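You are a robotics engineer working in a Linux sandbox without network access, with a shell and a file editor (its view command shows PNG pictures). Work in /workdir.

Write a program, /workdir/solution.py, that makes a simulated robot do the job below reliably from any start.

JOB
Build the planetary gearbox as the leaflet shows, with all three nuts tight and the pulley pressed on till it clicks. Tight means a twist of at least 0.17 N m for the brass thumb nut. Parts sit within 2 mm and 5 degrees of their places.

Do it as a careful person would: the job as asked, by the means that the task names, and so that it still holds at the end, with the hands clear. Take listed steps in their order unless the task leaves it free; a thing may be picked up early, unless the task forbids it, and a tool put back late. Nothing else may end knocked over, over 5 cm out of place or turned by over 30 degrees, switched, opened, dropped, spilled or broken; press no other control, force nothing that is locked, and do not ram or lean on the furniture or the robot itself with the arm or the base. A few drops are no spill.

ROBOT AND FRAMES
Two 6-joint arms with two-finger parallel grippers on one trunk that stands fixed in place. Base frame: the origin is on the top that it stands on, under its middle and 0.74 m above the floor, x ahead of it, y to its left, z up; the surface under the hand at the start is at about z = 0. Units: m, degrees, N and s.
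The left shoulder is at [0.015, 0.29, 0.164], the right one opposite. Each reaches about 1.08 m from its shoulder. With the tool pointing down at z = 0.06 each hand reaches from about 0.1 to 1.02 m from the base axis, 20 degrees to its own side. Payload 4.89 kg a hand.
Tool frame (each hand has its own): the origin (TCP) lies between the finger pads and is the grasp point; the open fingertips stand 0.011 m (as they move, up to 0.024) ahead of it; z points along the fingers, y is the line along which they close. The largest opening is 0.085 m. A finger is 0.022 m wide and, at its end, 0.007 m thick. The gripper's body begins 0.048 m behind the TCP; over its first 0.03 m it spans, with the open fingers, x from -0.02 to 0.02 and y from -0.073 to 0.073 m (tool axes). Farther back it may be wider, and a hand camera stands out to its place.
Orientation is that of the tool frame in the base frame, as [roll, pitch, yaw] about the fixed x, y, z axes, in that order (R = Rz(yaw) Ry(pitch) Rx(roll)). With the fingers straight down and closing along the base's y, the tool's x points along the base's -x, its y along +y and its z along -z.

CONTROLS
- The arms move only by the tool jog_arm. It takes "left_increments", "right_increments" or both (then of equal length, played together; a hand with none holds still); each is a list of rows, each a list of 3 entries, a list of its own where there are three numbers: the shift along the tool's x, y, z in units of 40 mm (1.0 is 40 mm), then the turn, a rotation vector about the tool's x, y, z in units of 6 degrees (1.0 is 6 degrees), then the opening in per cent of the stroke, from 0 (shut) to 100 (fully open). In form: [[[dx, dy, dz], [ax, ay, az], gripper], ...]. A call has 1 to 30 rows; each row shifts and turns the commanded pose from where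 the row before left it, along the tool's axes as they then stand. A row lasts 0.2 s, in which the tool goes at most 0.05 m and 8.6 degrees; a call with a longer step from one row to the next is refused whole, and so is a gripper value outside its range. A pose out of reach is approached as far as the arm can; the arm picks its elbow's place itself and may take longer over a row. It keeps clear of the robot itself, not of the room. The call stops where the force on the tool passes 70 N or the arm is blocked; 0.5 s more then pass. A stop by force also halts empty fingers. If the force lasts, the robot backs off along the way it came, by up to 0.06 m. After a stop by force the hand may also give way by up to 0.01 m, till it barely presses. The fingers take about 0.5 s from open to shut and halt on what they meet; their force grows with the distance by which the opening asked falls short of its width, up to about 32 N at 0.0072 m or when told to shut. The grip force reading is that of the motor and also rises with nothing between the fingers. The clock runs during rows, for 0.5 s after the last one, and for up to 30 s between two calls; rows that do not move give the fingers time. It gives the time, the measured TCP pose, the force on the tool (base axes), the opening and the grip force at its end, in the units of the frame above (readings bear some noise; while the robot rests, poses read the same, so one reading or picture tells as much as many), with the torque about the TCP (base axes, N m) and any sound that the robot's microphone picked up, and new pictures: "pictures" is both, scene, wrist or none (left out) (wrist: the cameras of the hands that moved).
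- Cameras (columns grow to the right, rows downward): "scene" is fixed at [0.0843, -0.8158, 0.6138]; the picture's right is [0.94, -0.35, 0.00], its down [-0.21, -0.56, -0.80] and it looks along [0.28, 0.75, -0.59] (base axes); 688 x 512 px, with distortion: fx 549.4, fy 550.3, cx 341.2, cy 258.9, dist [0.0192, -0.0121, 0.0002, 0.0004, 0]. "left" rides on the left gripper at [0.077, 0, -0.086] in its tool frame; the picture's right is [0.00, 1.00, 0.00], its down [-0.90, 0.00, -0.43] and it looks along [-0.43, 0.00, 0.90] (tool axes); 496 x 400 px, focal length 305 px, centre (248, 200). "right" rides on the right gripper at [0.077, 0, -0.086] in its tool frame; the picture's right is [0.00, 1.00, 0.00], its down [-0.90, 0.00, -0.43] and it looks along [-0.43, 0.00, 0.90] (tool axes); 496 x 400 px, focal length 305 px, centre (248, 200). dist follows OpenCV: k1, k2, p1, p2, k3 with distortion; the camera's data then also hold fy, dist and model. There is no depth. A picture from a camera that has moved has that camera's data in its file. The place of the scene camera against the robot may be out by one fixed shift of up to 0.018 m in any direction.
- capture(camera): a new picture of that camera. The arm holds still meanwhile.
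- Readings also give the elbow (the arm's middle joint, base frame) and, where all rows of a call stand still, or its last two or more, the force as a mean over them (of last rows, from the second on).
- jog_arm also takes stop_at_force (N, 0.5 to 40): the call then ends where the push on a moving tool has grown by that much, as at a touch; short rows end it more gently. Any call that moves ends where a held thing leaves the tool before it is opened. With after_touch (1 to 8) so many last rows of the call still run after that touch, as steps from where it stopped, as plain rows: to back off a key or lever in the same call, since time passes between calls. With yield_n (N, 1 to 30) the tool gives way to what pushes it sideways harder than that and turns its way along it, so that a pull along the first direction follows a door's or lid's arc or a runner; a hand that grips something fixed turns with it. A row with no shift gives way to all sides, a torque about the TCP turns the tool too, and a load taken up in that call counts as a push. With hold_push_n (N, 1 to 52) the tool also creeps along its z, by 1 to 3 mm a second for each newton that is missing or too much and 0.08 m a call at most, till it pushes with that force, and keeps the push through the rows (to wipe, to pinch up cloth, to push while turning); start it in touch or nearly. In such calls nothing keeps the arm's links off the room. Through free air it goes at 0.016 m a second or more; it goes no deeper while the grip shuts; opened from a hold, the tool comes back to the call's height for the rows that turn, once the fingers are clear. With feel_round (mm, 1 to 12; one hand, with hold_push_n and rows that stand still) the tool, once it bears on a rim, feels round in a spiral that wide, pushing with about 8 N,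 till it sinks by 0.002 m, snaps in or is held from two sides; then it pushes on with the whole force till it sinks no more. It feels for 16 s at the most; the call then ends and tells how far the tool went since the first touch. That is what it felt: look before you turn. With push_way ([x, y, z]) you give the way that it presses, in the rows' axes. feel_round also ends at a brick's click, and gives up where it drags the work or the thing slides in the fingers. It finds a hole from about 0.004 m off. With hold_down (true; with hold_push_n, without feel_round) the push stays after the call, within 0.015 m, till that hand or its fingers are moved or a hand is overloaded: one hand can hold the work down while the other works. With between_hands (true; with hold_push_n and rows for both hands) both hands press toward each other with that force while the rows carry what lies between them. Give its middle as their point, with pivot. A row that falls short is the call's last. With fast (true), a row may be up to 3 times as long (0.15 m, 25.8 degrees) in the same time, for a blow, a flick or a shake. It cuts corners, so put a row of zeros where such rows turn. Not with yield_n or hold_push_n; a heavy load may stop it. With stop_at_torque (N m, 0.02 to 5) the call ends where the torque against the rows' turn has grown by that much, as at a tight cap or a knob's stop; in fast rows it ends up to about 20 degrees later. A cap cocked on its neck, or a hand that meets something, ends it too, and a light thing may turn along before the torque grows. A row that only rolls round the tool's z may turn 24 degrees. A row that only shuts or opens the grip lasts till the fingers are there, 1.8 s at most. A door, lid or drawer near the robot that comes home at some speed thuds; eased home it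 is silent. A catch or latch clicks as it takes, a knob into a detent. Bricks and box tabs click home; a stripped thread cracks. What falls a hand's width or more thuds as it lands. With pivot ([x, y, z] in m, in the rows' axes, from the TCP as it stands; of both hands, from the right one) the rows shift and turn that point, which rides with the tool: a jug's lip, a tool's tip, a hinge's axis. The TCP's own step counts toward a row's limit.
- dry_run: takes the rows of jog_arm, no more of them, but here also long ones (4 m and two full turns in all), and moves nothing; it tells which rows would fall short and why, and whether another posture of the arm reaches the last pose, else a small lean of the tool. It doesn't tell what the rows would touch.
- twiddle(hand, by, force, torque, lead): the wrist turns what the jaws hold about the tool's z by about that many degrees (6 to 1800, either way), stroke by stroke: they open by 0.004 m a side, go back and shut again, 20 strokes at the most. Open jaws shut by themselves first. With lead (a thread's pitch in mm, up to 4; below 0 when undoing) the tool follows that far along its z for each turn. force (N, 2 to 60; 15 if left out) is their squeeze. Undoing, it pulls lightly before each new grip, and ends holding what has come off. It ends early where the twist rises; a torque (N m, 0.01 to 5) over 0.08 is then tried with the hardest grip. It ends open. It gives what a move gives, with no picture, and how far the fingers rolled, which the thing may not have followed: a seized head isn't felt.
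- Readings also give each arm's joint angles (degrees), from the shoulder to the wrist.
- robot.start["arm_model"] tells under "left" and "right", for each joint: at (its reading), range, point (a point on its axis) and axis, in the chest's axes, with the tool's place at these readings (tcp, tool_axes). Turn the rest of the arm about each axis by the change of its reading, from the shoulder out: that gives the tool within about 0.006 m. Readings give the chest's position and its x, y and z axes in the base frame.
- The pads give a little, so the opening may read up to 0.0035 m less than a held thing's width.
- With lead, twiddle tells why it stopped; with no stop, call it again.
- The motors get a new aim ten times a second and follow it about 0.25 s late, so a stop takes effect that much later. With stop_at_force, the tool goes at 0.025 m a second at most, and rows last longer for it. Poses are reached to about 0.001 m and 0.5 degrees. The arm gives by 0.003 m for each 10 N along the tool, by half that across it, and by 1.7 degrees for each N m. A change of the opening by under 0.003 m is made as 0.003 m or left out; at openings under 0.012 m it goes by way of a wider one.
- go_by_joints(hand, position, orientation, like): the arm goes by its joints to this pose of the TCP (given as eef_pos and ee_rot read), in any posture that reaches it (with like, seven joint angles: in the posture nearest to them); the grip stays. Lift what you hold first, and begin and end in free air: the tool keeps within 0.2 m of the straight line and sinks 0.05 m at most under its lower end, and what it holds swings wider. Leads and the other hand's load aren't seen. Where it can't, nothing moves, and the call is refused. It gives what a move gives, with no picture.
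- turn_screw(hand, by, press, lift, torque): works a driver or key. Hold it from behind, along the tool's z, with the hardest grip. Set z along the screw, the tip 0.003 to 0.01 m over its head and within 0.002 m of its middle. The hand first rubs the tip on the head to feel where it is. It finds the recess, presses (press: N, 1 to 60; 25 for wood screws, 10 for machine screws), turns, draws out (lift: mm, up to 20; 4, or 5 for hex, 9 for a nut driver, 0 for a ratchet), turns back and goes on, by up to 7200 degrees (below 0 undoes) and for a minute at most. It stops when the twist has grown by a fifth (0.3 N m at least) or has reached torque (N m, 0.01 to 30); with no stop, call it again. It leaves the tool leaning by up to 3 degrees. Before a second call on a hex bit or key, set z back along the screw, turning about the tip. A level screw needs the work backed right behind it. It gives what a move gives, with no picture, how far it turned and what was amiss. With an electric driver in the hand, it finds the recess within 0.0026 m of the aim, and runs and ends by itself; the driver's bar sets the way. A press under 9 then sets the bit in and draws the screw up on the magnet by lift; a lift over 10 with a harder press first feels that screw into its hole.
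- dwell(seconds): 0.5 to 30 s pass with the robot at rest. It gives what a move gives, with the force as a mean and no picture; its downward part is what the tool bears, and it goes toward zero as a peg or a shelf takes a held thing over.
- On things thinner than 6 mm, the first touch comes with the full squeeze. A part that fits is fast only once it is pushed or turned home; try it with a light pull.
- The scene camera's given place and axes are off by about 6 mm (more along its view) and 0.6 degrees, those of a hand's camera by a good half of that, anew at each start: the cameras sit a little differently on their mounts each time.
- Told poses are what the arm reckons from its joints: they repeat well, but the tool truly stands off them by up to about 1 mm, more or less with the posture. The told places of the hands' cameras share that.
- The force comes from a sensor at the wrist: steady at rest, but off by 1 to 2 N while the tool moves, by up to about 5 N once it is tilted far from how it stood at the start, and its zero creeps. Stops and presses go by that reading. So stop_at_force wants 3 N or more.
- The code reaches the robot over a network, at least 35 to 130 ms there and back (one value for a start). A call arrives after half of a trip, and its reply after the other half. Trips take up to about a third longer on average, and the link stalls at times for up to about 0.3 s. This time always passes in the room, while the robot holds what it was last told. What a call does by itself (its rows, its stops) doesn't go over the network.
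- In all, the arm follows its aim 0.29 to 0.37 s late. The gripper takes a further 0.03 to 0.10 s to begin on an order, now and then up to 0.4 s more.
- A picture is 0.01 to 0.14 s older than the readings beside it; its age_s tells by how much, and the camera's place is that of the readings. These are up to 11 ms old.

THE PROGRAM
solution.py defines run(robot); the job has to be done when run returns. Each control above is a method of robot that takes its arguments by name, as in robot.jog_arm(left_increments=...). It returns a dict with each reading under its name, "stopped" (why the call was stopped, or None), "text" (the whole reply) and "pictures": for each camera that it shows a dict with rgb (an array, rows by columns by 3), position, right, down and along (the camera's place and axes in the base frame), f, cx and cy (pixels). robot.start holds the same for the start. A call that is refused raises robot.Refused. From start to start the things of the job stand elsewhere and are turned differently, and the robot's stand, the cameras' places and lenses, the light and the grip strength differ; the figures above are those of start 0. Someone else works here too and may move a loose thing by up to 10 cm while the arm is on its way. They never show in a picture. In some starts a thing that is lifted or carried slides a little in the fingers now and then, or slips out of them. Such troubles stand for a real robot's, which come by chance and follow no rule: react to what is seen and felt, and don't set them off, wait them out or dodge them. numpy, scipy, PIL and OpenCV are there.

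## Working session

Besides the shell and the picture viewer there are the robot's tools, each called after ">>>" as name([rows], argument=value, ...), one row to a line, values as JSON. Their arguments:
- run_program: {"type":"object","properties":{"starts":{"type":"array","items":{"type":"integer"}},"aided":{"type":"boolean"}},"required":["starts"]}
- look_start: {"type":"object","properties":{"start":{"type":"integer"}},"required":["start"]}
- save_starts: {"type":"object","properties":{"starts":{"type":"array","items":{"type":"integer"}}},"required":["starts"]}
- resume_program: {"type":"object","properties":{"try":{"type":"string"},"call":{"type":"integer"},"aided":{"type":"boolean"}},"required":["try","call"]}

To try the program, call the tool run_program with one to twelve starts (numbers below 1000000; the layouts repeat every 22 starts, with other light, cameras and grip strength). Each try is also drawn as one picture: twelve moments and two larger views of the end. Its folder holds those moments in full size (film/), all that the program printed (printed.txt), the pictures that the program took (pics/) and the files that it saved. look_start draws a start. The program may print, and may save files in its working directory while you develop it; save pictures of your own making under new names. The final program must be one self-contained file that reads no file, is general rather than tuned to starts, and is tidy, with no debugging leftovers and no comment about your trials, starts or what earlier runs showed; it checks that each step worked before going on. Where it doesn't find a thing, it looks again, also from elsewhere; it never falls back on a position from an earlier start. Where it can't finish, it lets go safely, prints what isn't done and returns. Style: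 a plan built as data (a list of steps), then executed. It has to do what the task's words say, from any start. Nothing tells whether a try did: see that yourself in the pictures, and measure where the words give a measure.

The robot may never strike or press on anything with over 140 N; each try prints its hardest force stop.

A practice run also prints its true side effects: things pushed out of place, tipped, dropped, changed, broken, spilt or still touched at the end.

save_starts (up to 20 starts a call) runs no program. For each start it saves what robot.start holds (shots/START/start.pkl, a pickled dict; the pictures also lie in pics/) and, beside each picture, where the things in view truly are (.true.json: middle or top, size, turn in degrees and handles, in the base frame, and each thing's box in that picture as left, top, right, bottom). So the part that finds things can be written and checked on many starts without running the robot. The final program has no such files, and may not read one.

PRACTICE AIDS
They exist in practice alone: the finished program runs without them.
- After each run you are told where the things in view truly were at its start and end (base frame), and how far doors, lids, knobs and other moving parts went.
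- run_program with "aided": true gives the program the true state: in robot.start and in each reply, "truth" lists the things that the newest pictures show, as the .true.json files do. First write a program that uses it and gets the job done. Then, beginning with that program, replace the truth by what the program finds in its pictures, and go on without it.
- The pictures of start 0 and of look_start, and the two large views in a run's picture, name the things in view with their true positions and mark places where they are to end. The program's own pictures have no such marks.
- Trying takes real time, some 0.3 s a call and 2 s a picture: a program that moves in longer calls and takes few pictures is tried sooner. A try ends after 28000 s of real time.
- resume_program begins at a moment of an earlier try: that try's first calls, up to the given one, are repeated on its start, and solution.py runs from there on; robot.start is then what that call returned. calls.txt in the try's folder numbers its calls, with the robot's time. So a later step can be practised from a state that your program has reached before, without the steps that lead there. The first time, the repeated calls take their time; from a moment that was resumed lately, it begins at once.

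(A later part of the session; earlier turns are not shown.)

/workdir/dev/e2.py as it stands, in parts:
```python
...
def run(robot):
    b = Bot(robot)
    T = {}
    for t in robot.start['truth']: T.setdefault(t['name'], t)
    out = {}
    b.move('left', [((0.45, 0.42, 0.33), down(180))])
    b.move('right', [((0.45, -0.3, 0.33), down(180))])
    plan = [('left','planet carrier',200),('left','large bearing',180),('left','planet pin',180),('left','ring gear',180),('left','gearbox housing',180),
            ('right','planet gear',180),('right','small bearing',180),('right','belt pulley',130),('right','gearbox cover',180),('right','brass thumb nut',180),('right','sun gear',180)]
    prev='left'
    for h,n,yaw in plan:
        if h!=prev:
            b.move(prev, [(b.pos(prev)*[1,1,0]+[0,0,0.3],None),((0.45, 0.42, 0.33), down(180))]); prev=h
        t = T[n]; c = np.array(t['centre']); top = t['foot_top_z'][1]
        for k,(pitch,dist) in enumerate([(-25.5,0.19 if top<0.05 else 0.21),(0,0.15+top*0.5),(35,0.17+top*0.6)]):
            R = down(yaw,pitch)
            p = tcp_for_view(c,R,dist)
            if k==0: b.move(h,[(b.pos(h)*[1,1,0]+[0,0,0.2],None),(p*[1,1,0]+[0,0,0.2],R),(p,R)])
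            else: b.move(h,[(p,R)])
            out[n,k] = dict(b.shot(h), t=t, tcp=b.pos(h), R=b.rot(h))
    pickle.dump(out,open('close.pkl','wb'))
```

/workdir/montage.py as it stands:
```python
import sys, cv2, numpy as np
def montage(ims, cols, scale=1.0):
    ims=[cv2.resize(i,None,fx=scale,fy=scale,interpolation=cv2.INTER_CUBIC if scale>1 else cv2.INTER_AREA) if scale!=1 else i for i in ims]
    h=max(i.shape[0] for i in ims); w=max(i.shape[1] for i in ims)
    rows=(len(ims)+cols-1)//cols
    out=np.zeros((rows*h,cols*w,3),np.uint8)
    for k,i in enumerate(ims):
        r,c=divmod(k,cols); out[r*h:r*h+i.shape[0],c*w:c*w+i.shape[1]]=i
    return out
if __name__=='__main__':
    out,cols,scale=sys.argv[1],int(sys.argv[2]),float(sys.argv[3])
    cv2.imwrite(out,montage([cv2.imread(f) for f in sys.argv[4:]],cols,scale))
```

View /workdir/v/a.png

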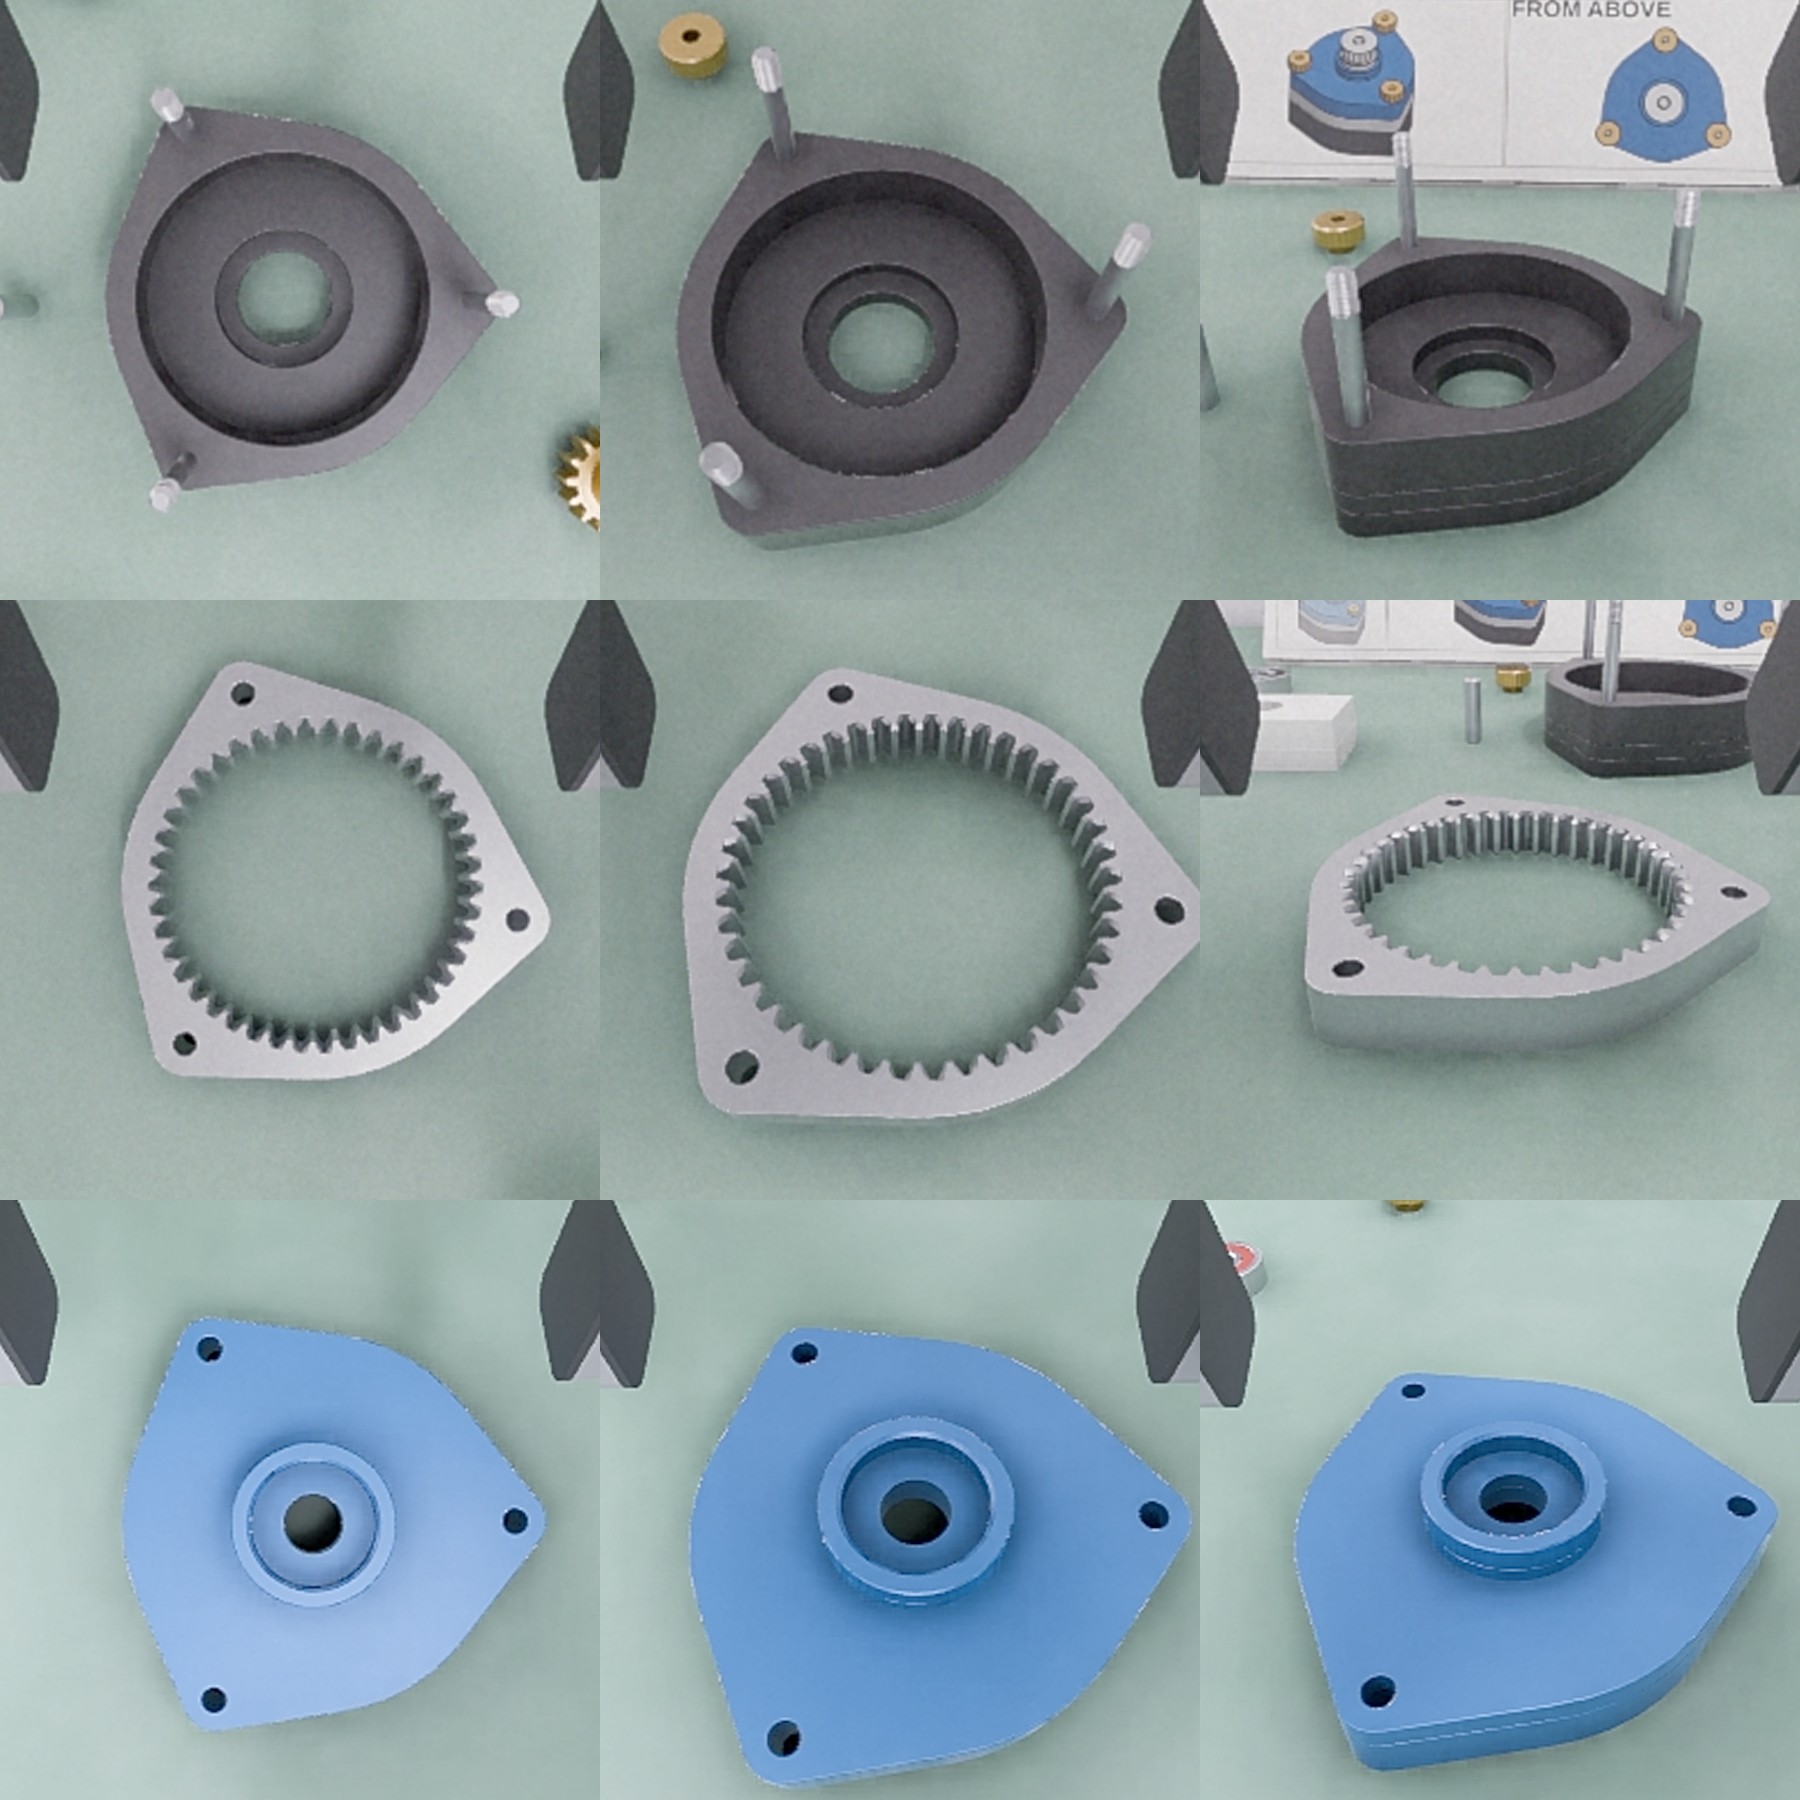

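View /workdir/v/b.png

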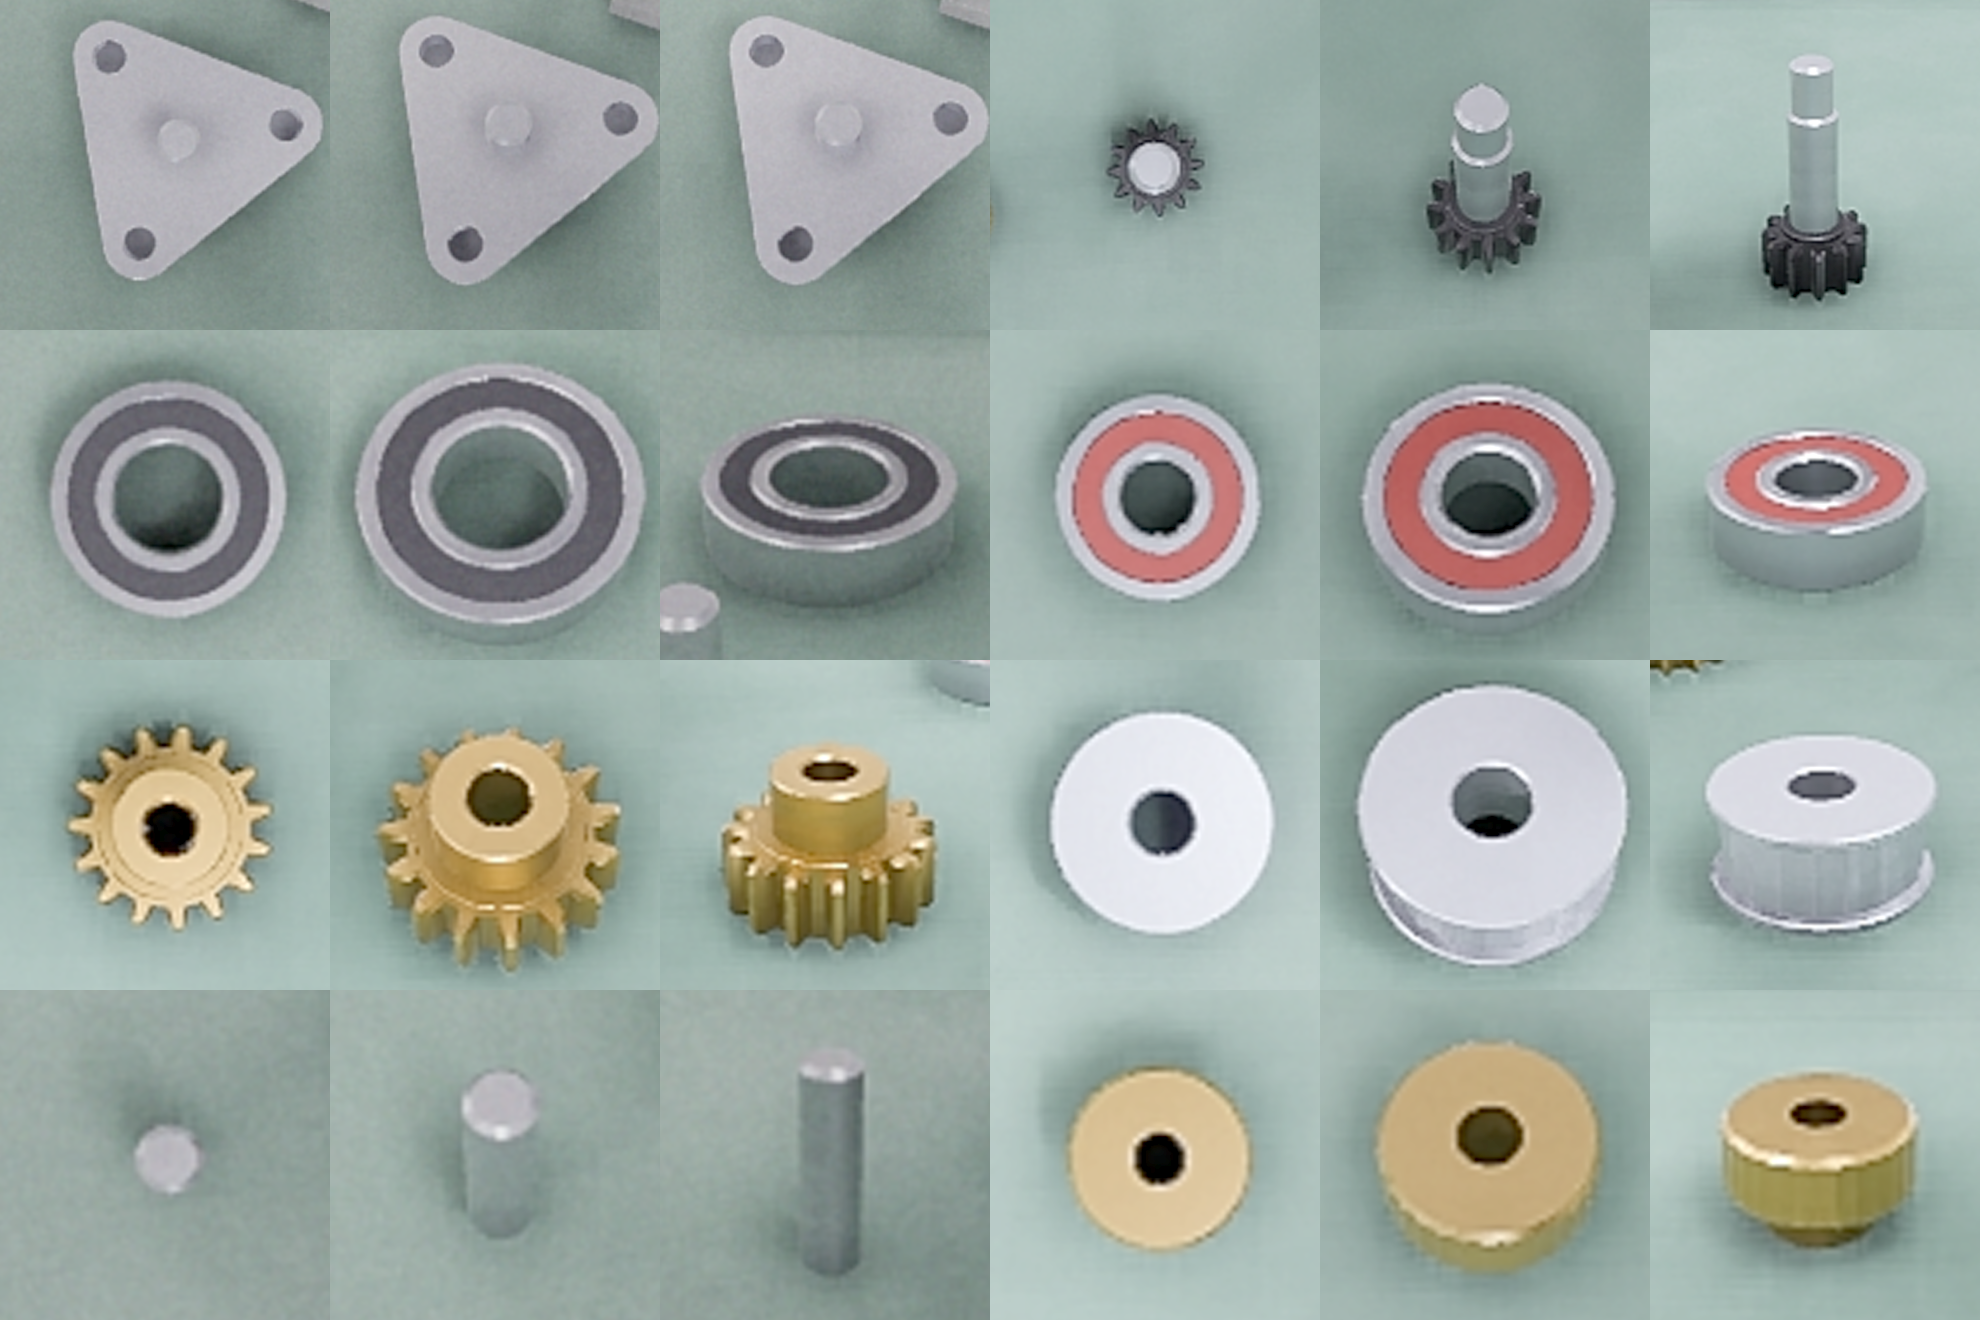

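```bash
cd /workdir; cat > dev/geo.py <<'E'
# development tool: parametric part models, fitted to close pictures (mm)
import numpy as np, cv2
from scipy.spatial.transform import Rotation as Rot
from scipy.optimize import least_squares
def circle(r,c=(0,0),n=None):
    a=np.linspace(0,2*np.pi,n or 48,endpoint=False); d=np.c_[np.cos(a),np.sin(a)]
    return np.array(c)+r*d, d
def three(r): return [(r*np.cos(a),r*np.sin(a)) for a in np.radians([90,210,330])]
def lobed(R,r,a):
    # hull of a disc R and three discs a at radius r
    if R<r*.5+a: be=np.radians(60)
    else: be=np.arccos((R-a)/r)
    P=[];N=[]
    for t in np.radians([90,210,330]):
        c=r*np.array([np.cos(t),np.sin(t)])
        u=lambda x:np.c_[np.cos(x),np.sin(x)]
        d=u(t+np.linspace(-be,be,7)); P.append(c+a*d); N.append(d)
        if be==np.radians(60):
            c2=r*u(t+2*np.pi/3)[0]; d=u(t+be)[0]; s=np.linspace(0,1,18)[1:-1,None]; P.append(c+a*d+(c2-c)*s); N.append(np.tile(d,(16,1))); continue
        s=np.linspace(0,1,10)[1:-1,None]
        d=u(t+be)[0]; P.append((c+a*d)*(1-s)+R*d*s); N.append(np.tile(d,(8,1)))
        d=u(t+np.linspace(be,2*np.pi/3-be,6)); P.append(R*d); N.append(d)
        d=u(t+2*np.pi/3-be)[0]; c2=r*u(t+2*np.pi/3)[0]; P.append((c2+a*d)*s+R*d*(1-s)); N.append(np.tile(d,(8,1)))
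    return np.vstack(P),np.vstack(N)
G=dict(R=50.,r=54.,a=8.5,hH=30,hcav=42,hfloor=16,hseat=21.3,hseatz=10,hhole=15.5,stud=3,studz=69,
 gH=14,ghole=3.3,gin=42,cH=16,cboss=21,cT=28,cseat=16.3,cseatz=22,chole=7.5,cshole=3.3,
 kr=27,ka=9,kz0=22,kz1=30,kT=42,kstub=4.5,khole=4.2,kshaft=10,
 LR=21,Lr=10,LH=12,Ls1=18,Ls0=12.7,SR=16,Sr=6,SH=10,Ss1=13.3,Ss0=8.7,
 pr=4,pH=30,plH=22,plhub=9,plhole=4.2,plz=12,plR=13,nR=11,nH=14,nz=5,ncol=6,nhole=3,
 uR=17,uH=16,uhole=5,ucore=15,uf=1.2,sH=59,stip=5,sz=46,sshaft=6,sg=13,sR=10)
def solids(n,g):
    g=type('g',(),g)
    if n=='gearbox housing': return [(1,lobed(g.R,g.r,g.a),0,g.hH)]+[(1,circle(g.stud,c,16),g.hH,g.studz) for c in three(g.r)]+[(0,circle(g.hcav,n=90),g.hfloor,g.hH),(0,circle(g.hseat),g.hseatz,g.hfloor),(0,circle(g.hhole),0,g.hseatz)]
    if n=='ring gear': return [(1,lobed(g.R,g.r,g.a),0,g.gH)]+[(0,circle(g.ghole,c,16),0,g.gH) for c in three(g.r)]
    if n=='gearbox cover': return [(1,lobed(g.R,g.r,g.a),0,g.cH),(1,circle(g.cboss),g.cH,g.cT),(0,circle(g.cseat),g.cseatz,g.cT),(0,circle(g.chole),0,g.cseatz)]+[(0,circle(g.cshole,c,16),0,g.cH) for c in three(g.r)]
    if n=='planet carrier': return [(1,lobed(0,g.kr,g.ka),g.kz0,g.kz1),(1,circle(g.kshaft),0,g.kz0),(1,circle(g.kstub,n=20),g.kz1,g.kT)]+[(0,circle(g.khole,c,20),g.kz0,g.kz1) for c in three(g.kr)]
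    if n=='large bearing': return [(1,circle(g.LR),0,g.LH),(0,circle(g.Lr),0,g.LH),(2,circle(g.Ls1),g.LH,g.LH),(2,circle(g.Ls0),g.LH,g.LH)]
    if n=='small bearing': return [(1,circle(g.SR),0,g.SH),(0,circle(g.Sr),0,g.SH),(2,circle(g.Ss1),g.SH,g.SH),(2,circle(g.Ss0),g.SH,g.SH)]
    if n=='planet pin': return [(1,circle(g.pr,n=24),0,g.pH)]
    if n=='planet gear': return [(3,circle(g.plR),0,g.plz),(1,circle(g.plhub),g.plz,g.plH),(0,circle(g.plhole,n=24),0,g.plH)]
    if n=='brass thumb nut': return [(1,circle(g.ncol),0,g.nz),(1,circle(g.nR),g.nz,g.nH),(0,circle(g.nhole,n=24),0,g.nH)]
    if n=='belt pulley': return [(1,circle(g.uR),0,g.uf),(3,circle(g.ucore),g.uf,g.uH-g.uf),(1,circle(g.uR),g.uH-g.uf,g.uH),(0,circle(g.uhole,n=24),0,g.uH)]
    if n=='sun gear': return [(3,circle(g.sR),0,g.sg),(1,circle(g.sshaft,n=24),g.sg,g.sz),(1,circle(g.stip,n=24),g.sz,g.sH)]
def inside(S,X):
    out=np.zeros(X.shape[:-1],bool)
    for k,(P,N),z0,z1 in S:
        if k==2: continue
        m=(X[...,2]>z0)&(X[...,2]<z1)
        m[m]=((X[m][:,:2]@N.T-(P*N).sum(1))<0).all(1)
        out=(out|m) if k else (out&~m)
    return out
def edges(S):
    X=[];N=[];K=[]
    for k,(P,n),z0,z1 in S:
        if k==3: continue
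        for z in ([z1] if k==2 else [z0,z1]):
            X.append(np.c_[P,np.full(len(P),z)]); N.append(np.c_[n,np.zeros(len(P))]); K+= [k]*len(P)
    return np.vstack(X),np.vstack(N),np.array(K)
def visible(S,eye):
    X,N,K=edges(S); Z=np.array([0,0,1.])
    cnt=sum(inside(S,X+.15*(a*N+b*Z)).astype(int) for a in(-1,1) for b in(-1,1))
    d=eye-X; d/=np.linalg.norm(d,axis=1)[:,None]
    t=np.geomspace(.6,70,40)
    return ((cnt%2==1)|(K==2))&~inside(S,X[:,None]+t[:,None]*d[:,None]).any(1)
def profile(img,uv,n,L):
    s=np.arange(-L-1,L+1.01,.25); t=np.c_[-n[:,1],n[:,0]]; acc=0
    for o in(-1,0,1):
        q=(uv[:,None]+s[:,None]*n[:,None]+o*t[:,None]).astype(np.float32)
        acc=acc+cv2.remap(img,q[...,0],q[...,1],cv2.INTER_CUBIC)/3
    g=np.linalg.norm(acc[:,6:]-acc[:,:-6],axis=2); s=s[3:-3]
    pk=(g[:,1:-1]>=g[:,:-2])&(g[:,1:-1]>g[:,2:])
    sc=g[:,1:-1]*pk*np.exp(-.5*(s[1:-1]/(L*.7))**2); i=sc.argmax(1)+1; r=np.arange(len(i))
    a,b,c=g[r,i-1],g[r,i],g[r,i+1]
    return s[i]+.125*(a-c)/np.minimum(a-2*b+c,-1e-6), b*pk[r,i-1]
E
cat > dev/ba1.py <<'E'
import sys,pickle; sys.path+=['dev','.']
from geo import *
from montage import montage
d=pickle.load(open('runs/006_start10/close.pkl','rb'))
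left=['planet carrier','large bearing','planet pin','ring gear','gearbox housing']
names=list(dict.fromkeys(n for n,k in d)); gk=list(G)
fixed=dict(studz=69,gH=14,cT=28,kT=42,LH=12,SH=10,pH=30,plH=22,nH=14,uH=16,sH=59,kr=27)
def unpack(x):
    g=dict(zip(gk,np.array([G[k] for k in gk])+x[:len(gk)])); o=len(gk)
    return g,x[o:o+14].reshape(2,7),x[o+14:o+14+3*len(names)].reshape(-1,3),x[o+14+3*len(names):].reshape(-1,3)
keys=list(d)
def cam(key,u):
    p=d[key]; c=u[1][0 if key[0] in left else 1]
    R=np.c_[p['right'],p['down'],p['along']]; R=Rot.from_matrix(R).as_matrix()
    C=p['position']*1000+R@c[:3]+u[3][keys.index(key)]; R=R@Rot.from_rotvec(c[3:6],degrees=True).as_matrix()
    q=u[2][names.index(key[0])]; Q=Rot.from_euler('z',p['t']['yaw']+q[2],degrees=True).as_matrix(); o=np.r_[np.array(p['t']['centre'][:2])*1000+q[:2],0]
    if key[0] in('gearbox housing','ring gear','gearbox cover'): o=o
    return Q.T@(C-o),Q.T@R,p['f']+c[6]
def proj(X,c):
    v=(X-c[0])@c[1]; return v[:,:2]/v[:,2:]*c[2]+[247.5,199.5]
x=np.zeros(len(gk)+14+3*len(names)+3*len(keys))
imgs={k:np.sqrt(d[k]['rgb'].astype(np.float32)/255)*255 for k in keys}
def draw(u,fn):
    ims=[]
    for key in keys:
        S=solids(key[0],u[0]); c=cam(key,u); X,N,K=edges(S); v=visible(S,c[0]); uv=proj(X[v],c)
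        m=(uv.max(0)+uv.min(0))/2; r=(uv.max(0)-uv.min(0)).max()/2+14; s=165/r
        M=np.array([[-s,0,165+s*m[0]],[0,-s,165+s*m[1]]]); im=cv2.warpAffine(imgs[key][...,::-1].astype(np.uint8),M,(330,330),flags=cv2.INTER_CUBIC)
        for q in uv@M[:,:2].T+M[:,2]: cv2.circle(im,tuple(np.round(q).astype(int)),1,(0,0,255),-1)
        ims.append(im)
    cv2.imwrite(fn,montage(ims,6))
if __name__=='__main__':
  for L in (9,7,5,4,3,2,2,1.5):
    u=unpack(x); obs={}
    for key in keys:
        S=solids(key[0],u[0]); c=cam(key,u); X,N,K=edges(S); v=visible(S,c[0])
        uv=proj(X[v],c); t=proj(X[v]+np.cross([0,0,1],N[v])*.1,c)-uv; n=np.c_[t[:,1],-t[:,0]]/np.linalg.norm(t,axis=1)[:,None]
        o,st=profile(imgs[key],uv,n,L); obs[key]=(v,uv+o[:,None]*n,n,np.minimum(st/25,1))
    def res(x):
        u=unpack(x); E={n:edges(solids(n,u[0]))[0] for n in names}
        r=[((proj(E[k[0]][v],cam(k,u))-q)*n).sum(1)*w for k,(v,q,n,w) in obs.items()]
        gw=np.array([30 if k in fixed else (.3 if L<6 else 10) for k in gk])
        r=np.concatenate(r); s=L/4; r=np.sign(r)*np.sqrt(s*s*np.log1p((r/s)**2))
        return np.concatenate([r,x[:len(gk)]*gw,(u[1]*[.1,.1,.1,1,1,1,10]).ravel(),(u[2]*[1,1,.3]).ravel(),u[3].ravel()*3])
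    x=least_squares(res,x,max_nfev=5).x
  u=unpack(x); print({k:round(float(v),2) for k,v in u[0].items()}); print(u[1].round(2)); print(dict(zip(names,u[2].round(1).tolist()))); print(u[3].std(0))
  draw(u,'v/a.png'); pickle.dump(x,open('dev/x1.pkl','wb'))
E
time python3 dev/ba1.py
```

```text
{'R': 51.45, 'r': 54.4, 'a': 8.57, 'hH': 29.18, 'hcav': 42.51, 'hfloor': 13.55, 'hseat': 21.63, 'hseatz': 7.34, 'hhole': 15.14, 'stud': 2.33, 'studz': 69.0, 'gH': 14.0, 'ghole': 3.02, 'gin': 42.0, 'cH': 17.33, 'cboss': 19.81, 'cT': 28.0, 'cseat': 19.62, 'cseatz': 21.65, 'chole': 6.26, 'cshole': 3.08, 'kr': 27.0, 'ka': 8.59, 'kz0': 23.97, 'kz1': 26.1, 'kT': 42.0, 'kstub': 2.42, 'khole': 4.38, 'kshaft': 10.0, 'LR': 18.18, 'Lr': 10.08, 'LH': 11.99, 'Ls1': 18.18, 'Ls0': 13.07, 'SR': 16.83, 'Sr': 6.31, 'SH': 9.99, 'Ss1': 14.17, 'Ss0': 6.24, 'pr': 3.7, 'pH': 30.0, 'plH': 22.0, 'plhub': 9.45, 'plhole': 4.22, 'plz': 10.6, 'plR': 13.0, 'nR': 10.82, 'nH': 14.0, 'nz': 4.52, 'ncol': 7.26, 'nhole': 3.19, 'uR': 17.94, 'uH': 15.99, 'uhole': 5.29, 'ucore': 15.0, 'uf': 0.43, 'sH': 59.0, 'stip': 5.88, 'sz': 45.36, 'sshaft': 6.24, 'sg': 11.54, 'sR': 10.0}
[[-4.700e-01  1.970e+00  2.120e+00  3.100e-01 -5.000e-02  1.500e-01
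  -0.000e+00]
 [ 2.300e-01  4.310e+00 -1.169e+01  1.020e+00  4.000e-02  5.900e-01
  -1.000e-02]]
{'planet carrier': [1.0, 1.3, 0.6], 'large bearing': [0.4, -0.9, 0.0], 'planet pin': [0.6, -0.7, 0.0], 'ring gear': [4.5, -4.1, 0.4], 'gearbox housing': [1.4, 4.7, 0.2], 'planet gear': [0.6, 0.1, 0.0], 'small bearing': [0.2, 0.4, -0.0], 'belt pulley': [0.7, -1.3, -0.0], 'gearbox cover': [-2.5, -1.4, 0.8], 'brass thumb nut': [0.7, 0.2, 0.0], 'sun gear': [0.3, 1.0, 0.0]}
[0.18959106 0.12217393 0.1852274 ]
real	1m9.079s
user	1m18.620s
sys	0m0.549s
```

View /workdir/v/a.png

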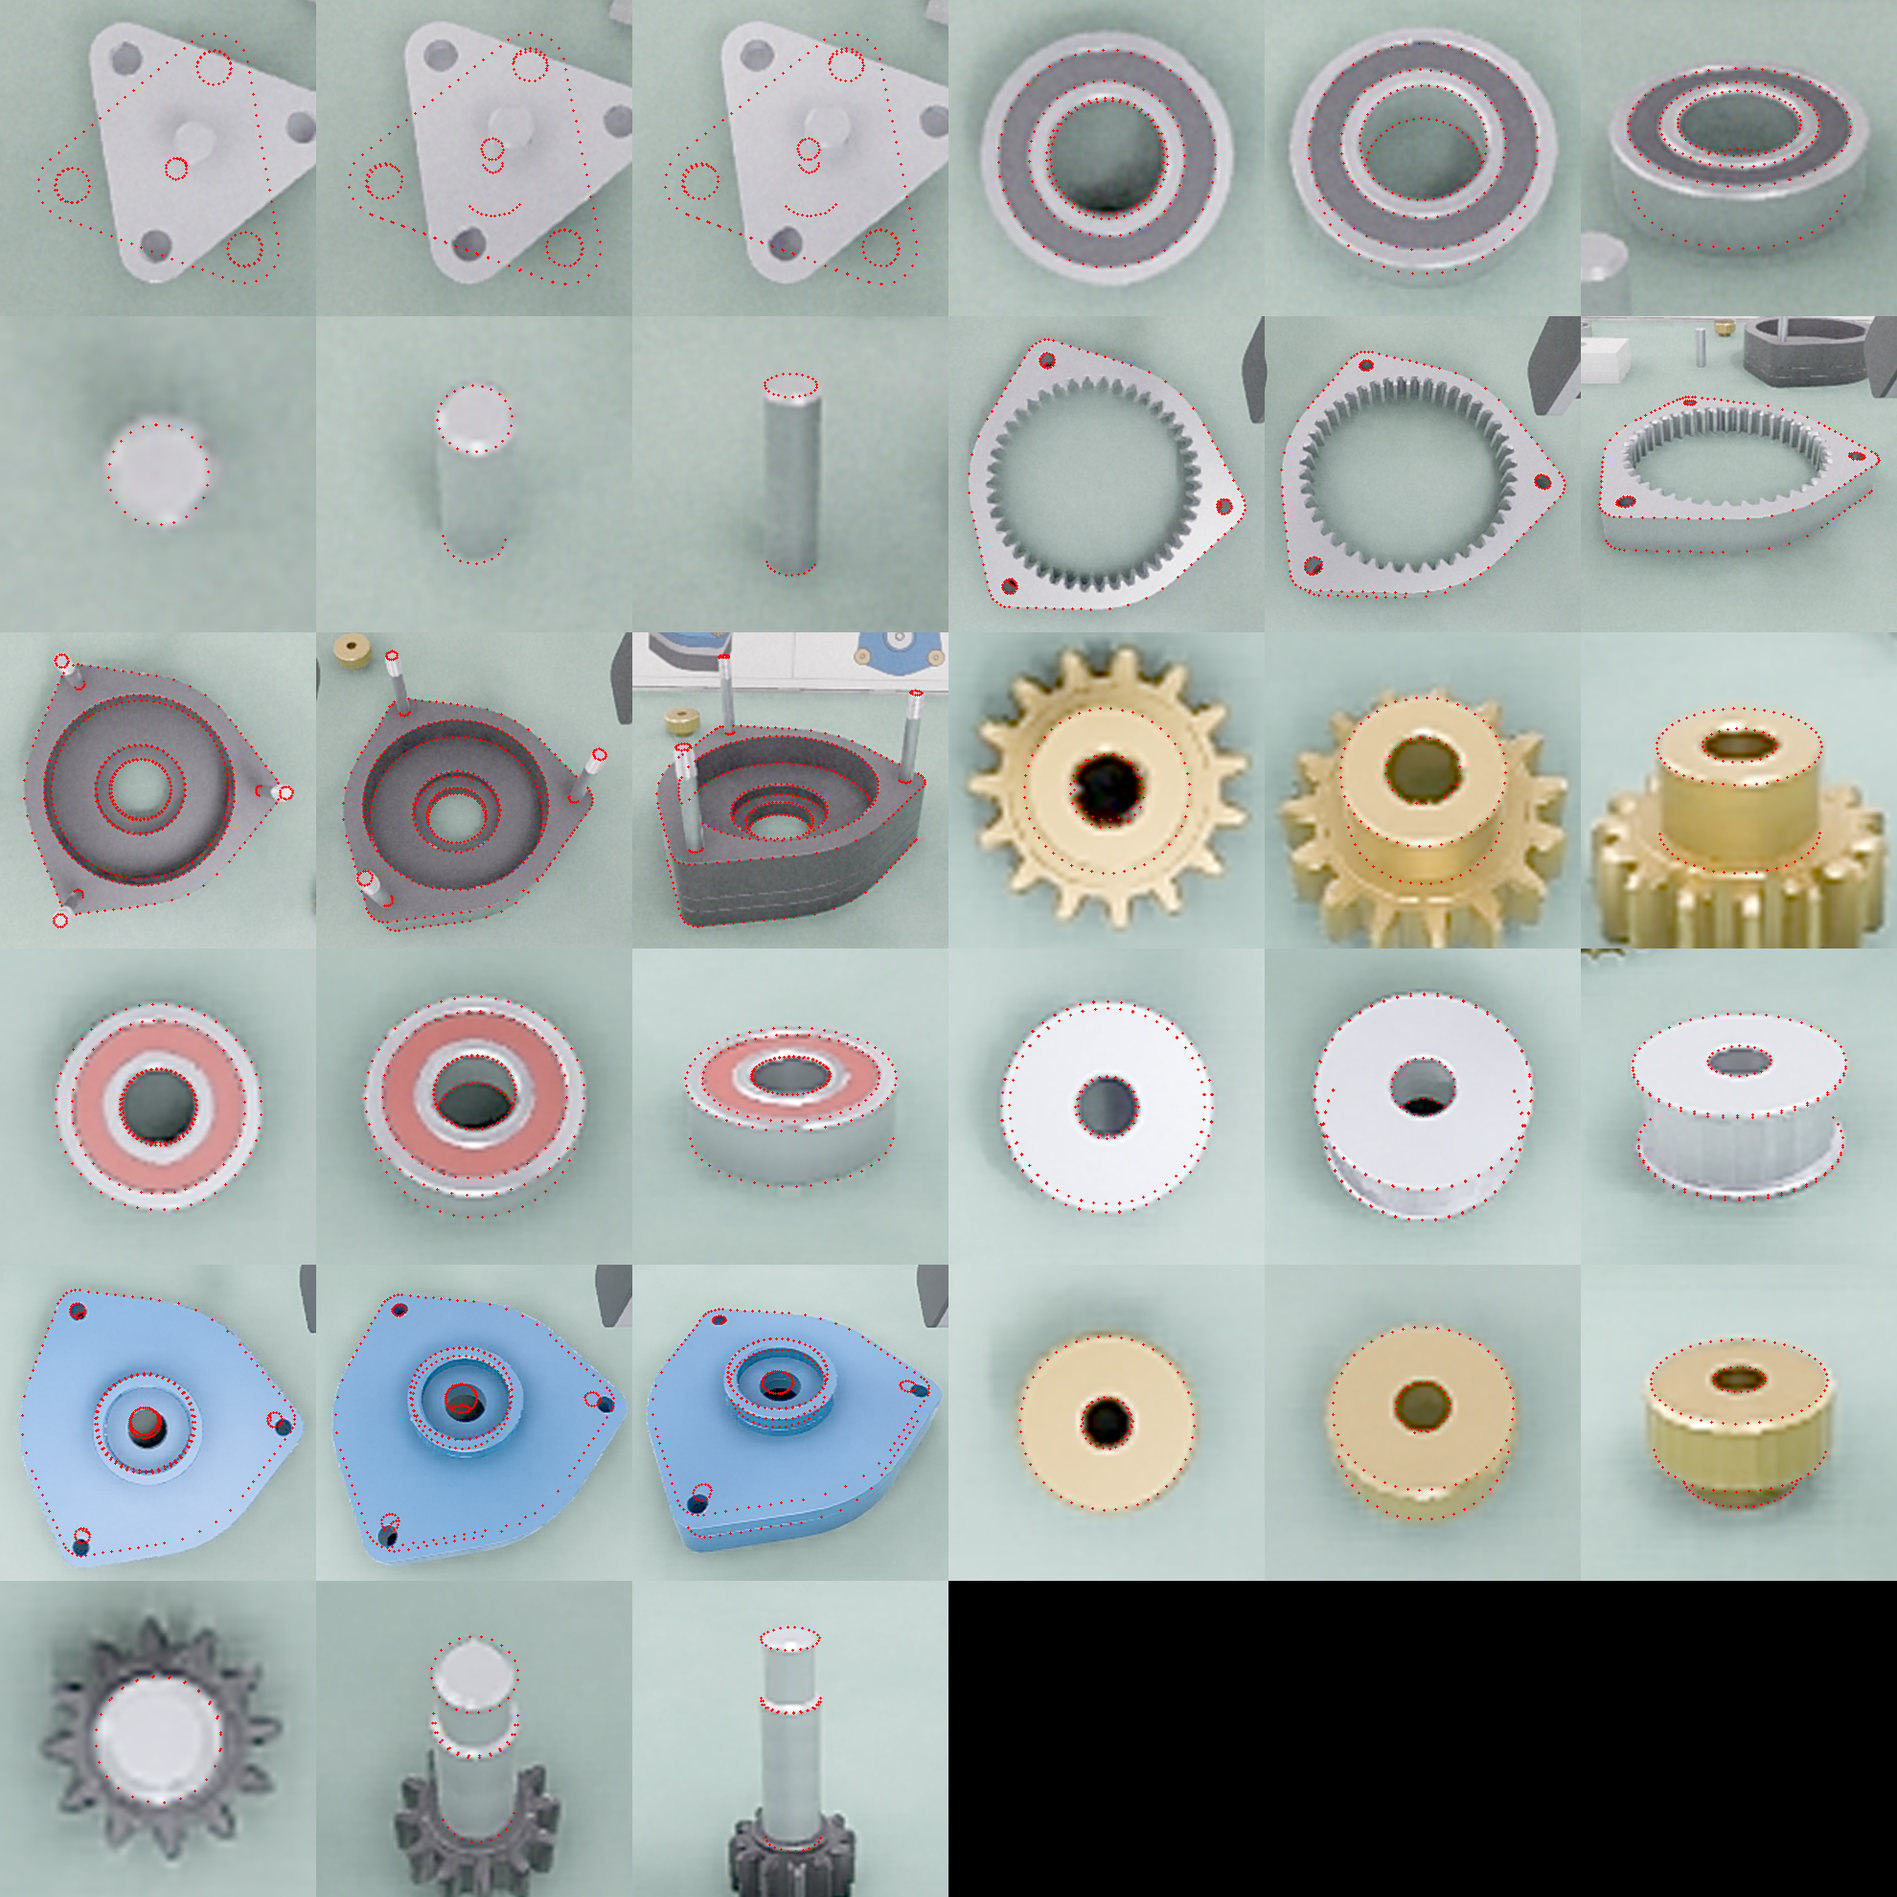

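```bash
cd /workdir; python3 - <<'E'
import re
s=open('dev/ba1.py').read()
s=s.replace("    if key[0] in('gearbox housing','ring gear','gearbox cover'): o=o\n","""    if key[0] in('gearbox housing','ring gear','gearbox cover'): o=o-Q@[0,5.7,0]
    if key[0]=='planet carrier': Q=Q@np.diag([-1,-1,1.]); o=o-Q@[0,6.7,0]
""").replace("sH=59,kr=27)","sH=59,kr=27,LR=21,SR=16,uR=17)").replace("(9,7,5,4,3,2,2,1.5)","(7,5,4,3,2,2,1.5)").replace("(.3 if L<6 else 10)","(.3 if L<4.5 else 10)")
s=s.replace("    for key in keys:\n        S=solids(key[0],u[0]); c=cam(key,u); X,N,K=edges(S); v=visible(S,c[0]); uv","    for key in [k for k in keys if k[1]==(2 if k[0]!='planet carrier' else 1)]:\n        S=solids(key[0],u[0]); c=cam(key,u); X,N,K=edges(S); v=visible(S,c[0]); uv").replace("montage(ims,6)","montage(ims,4)")
open('dev/ba1.py','w').write(s)
s=open('dev/geo.py').read()
s=s.replace("R=50.,r=54.,a=8.5,hH=30,hcav=42,hfloor=16,hseat=21.3,hseatz=10,hhole=15.5,stud=3","R=51.,r=54.,a=8.5,hH=29,hcav=42.5,hfloor=13.5,hseat=21.5,hseatz=7.3,hhole=15.,stud=2.8").replace("cH=16,","cH=17,").replace("Ls0=12.7","Ls0=13")
open('dev/geo.py','w').write(s)
E
time python3 dev/ba1.py
```

```text
{'R': 51.15, 'r': 54.27, 'a': 8.43, 'hH': 29.13, 'hcav': 42.31, 'hfloor': 13.54, 'hseat': 21.53, 'hseatz': 7.33, 'hhole': 15.08, 'stud': 2.06, 'studz': 69.0, 'gH': 14.0, 'ghole': 3.0, 'gin': 42.0, 'cH': 18.25, 'cboss': 20.96, 'cT': 28.0, 'cseat': 16.16, 'cseatz': 22.81, 'chole': 7.84, 'cshole': 3.26, 'kr': 27.0, 'ka': 9.0, 'kz0': 26.25, 'kz1': 30.23, 'kT': 42.0, 'kstub': 5.08, 'khole': 4.2, 'kshaft': 10.19, 'LR': 21.01, 'Lr': 9.99, 'LH': 11.99, 'Ls1': 18.07, 'Ls0': 13.0, 'SR': 16.01, 'Sr': 6.02, 'SH': 9.99, 'Ss1': 13.5, 'Ss0': 8.73, 'pr': 3.68, 'pH': 30.0, 'plH': 22.0, 'plhub': 9.01, 'plhole': 4.03, 'plz':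 11.05, 'plR': 13.0, 'nR': 10.33, 'nH': 14.0, 'nz': 4.86, 'ncol': 6.39, 'nhole': 3.04, 'uR': 17.01, 'uH': 15.99, 'uhole': 5.06, 'ucore': 15.0, 'uf': 0.86, 'sH': 59.0, 'stip': 5.65, 'sz': 45.48, 'sshaft': 6.0, 'sg': 13.12, 'sR': 10.0}
[[ 0.05  2.64  3.19  0.41  0.04  0.15 -0.  ]
 [-0.53  3.39 -3.24  0.67  0.21  0.81 -0.01]]
{'planet carrier': [1.0, 0.2, 0.3], 'large bearing': [0.8, -0.2, -0.0], 'planet pin': [1.1, 0.1, 0.0], 'ring gear': [0.8, 0.2, 0.4], 'gearbox housing': [1.7, 0.0, 0.2], 'planet gear': [0.7, -0.2, -0.0], 'small bearing': [0.5, 0.1, -0.0], 'belt pulley': [0.7, -1.7, -0.0], 'gearbox cover': [-0.1, 0.0, 0.1], 'brass thumb nut': [0.8, -0.1, -0.0], 'sun gear': [0.5, 0.7, 0.0]}
[0.20748466 0.09488858 0.14766674]
real	0m59.943s
user	1m8.093s
sys	0m0.368s
```

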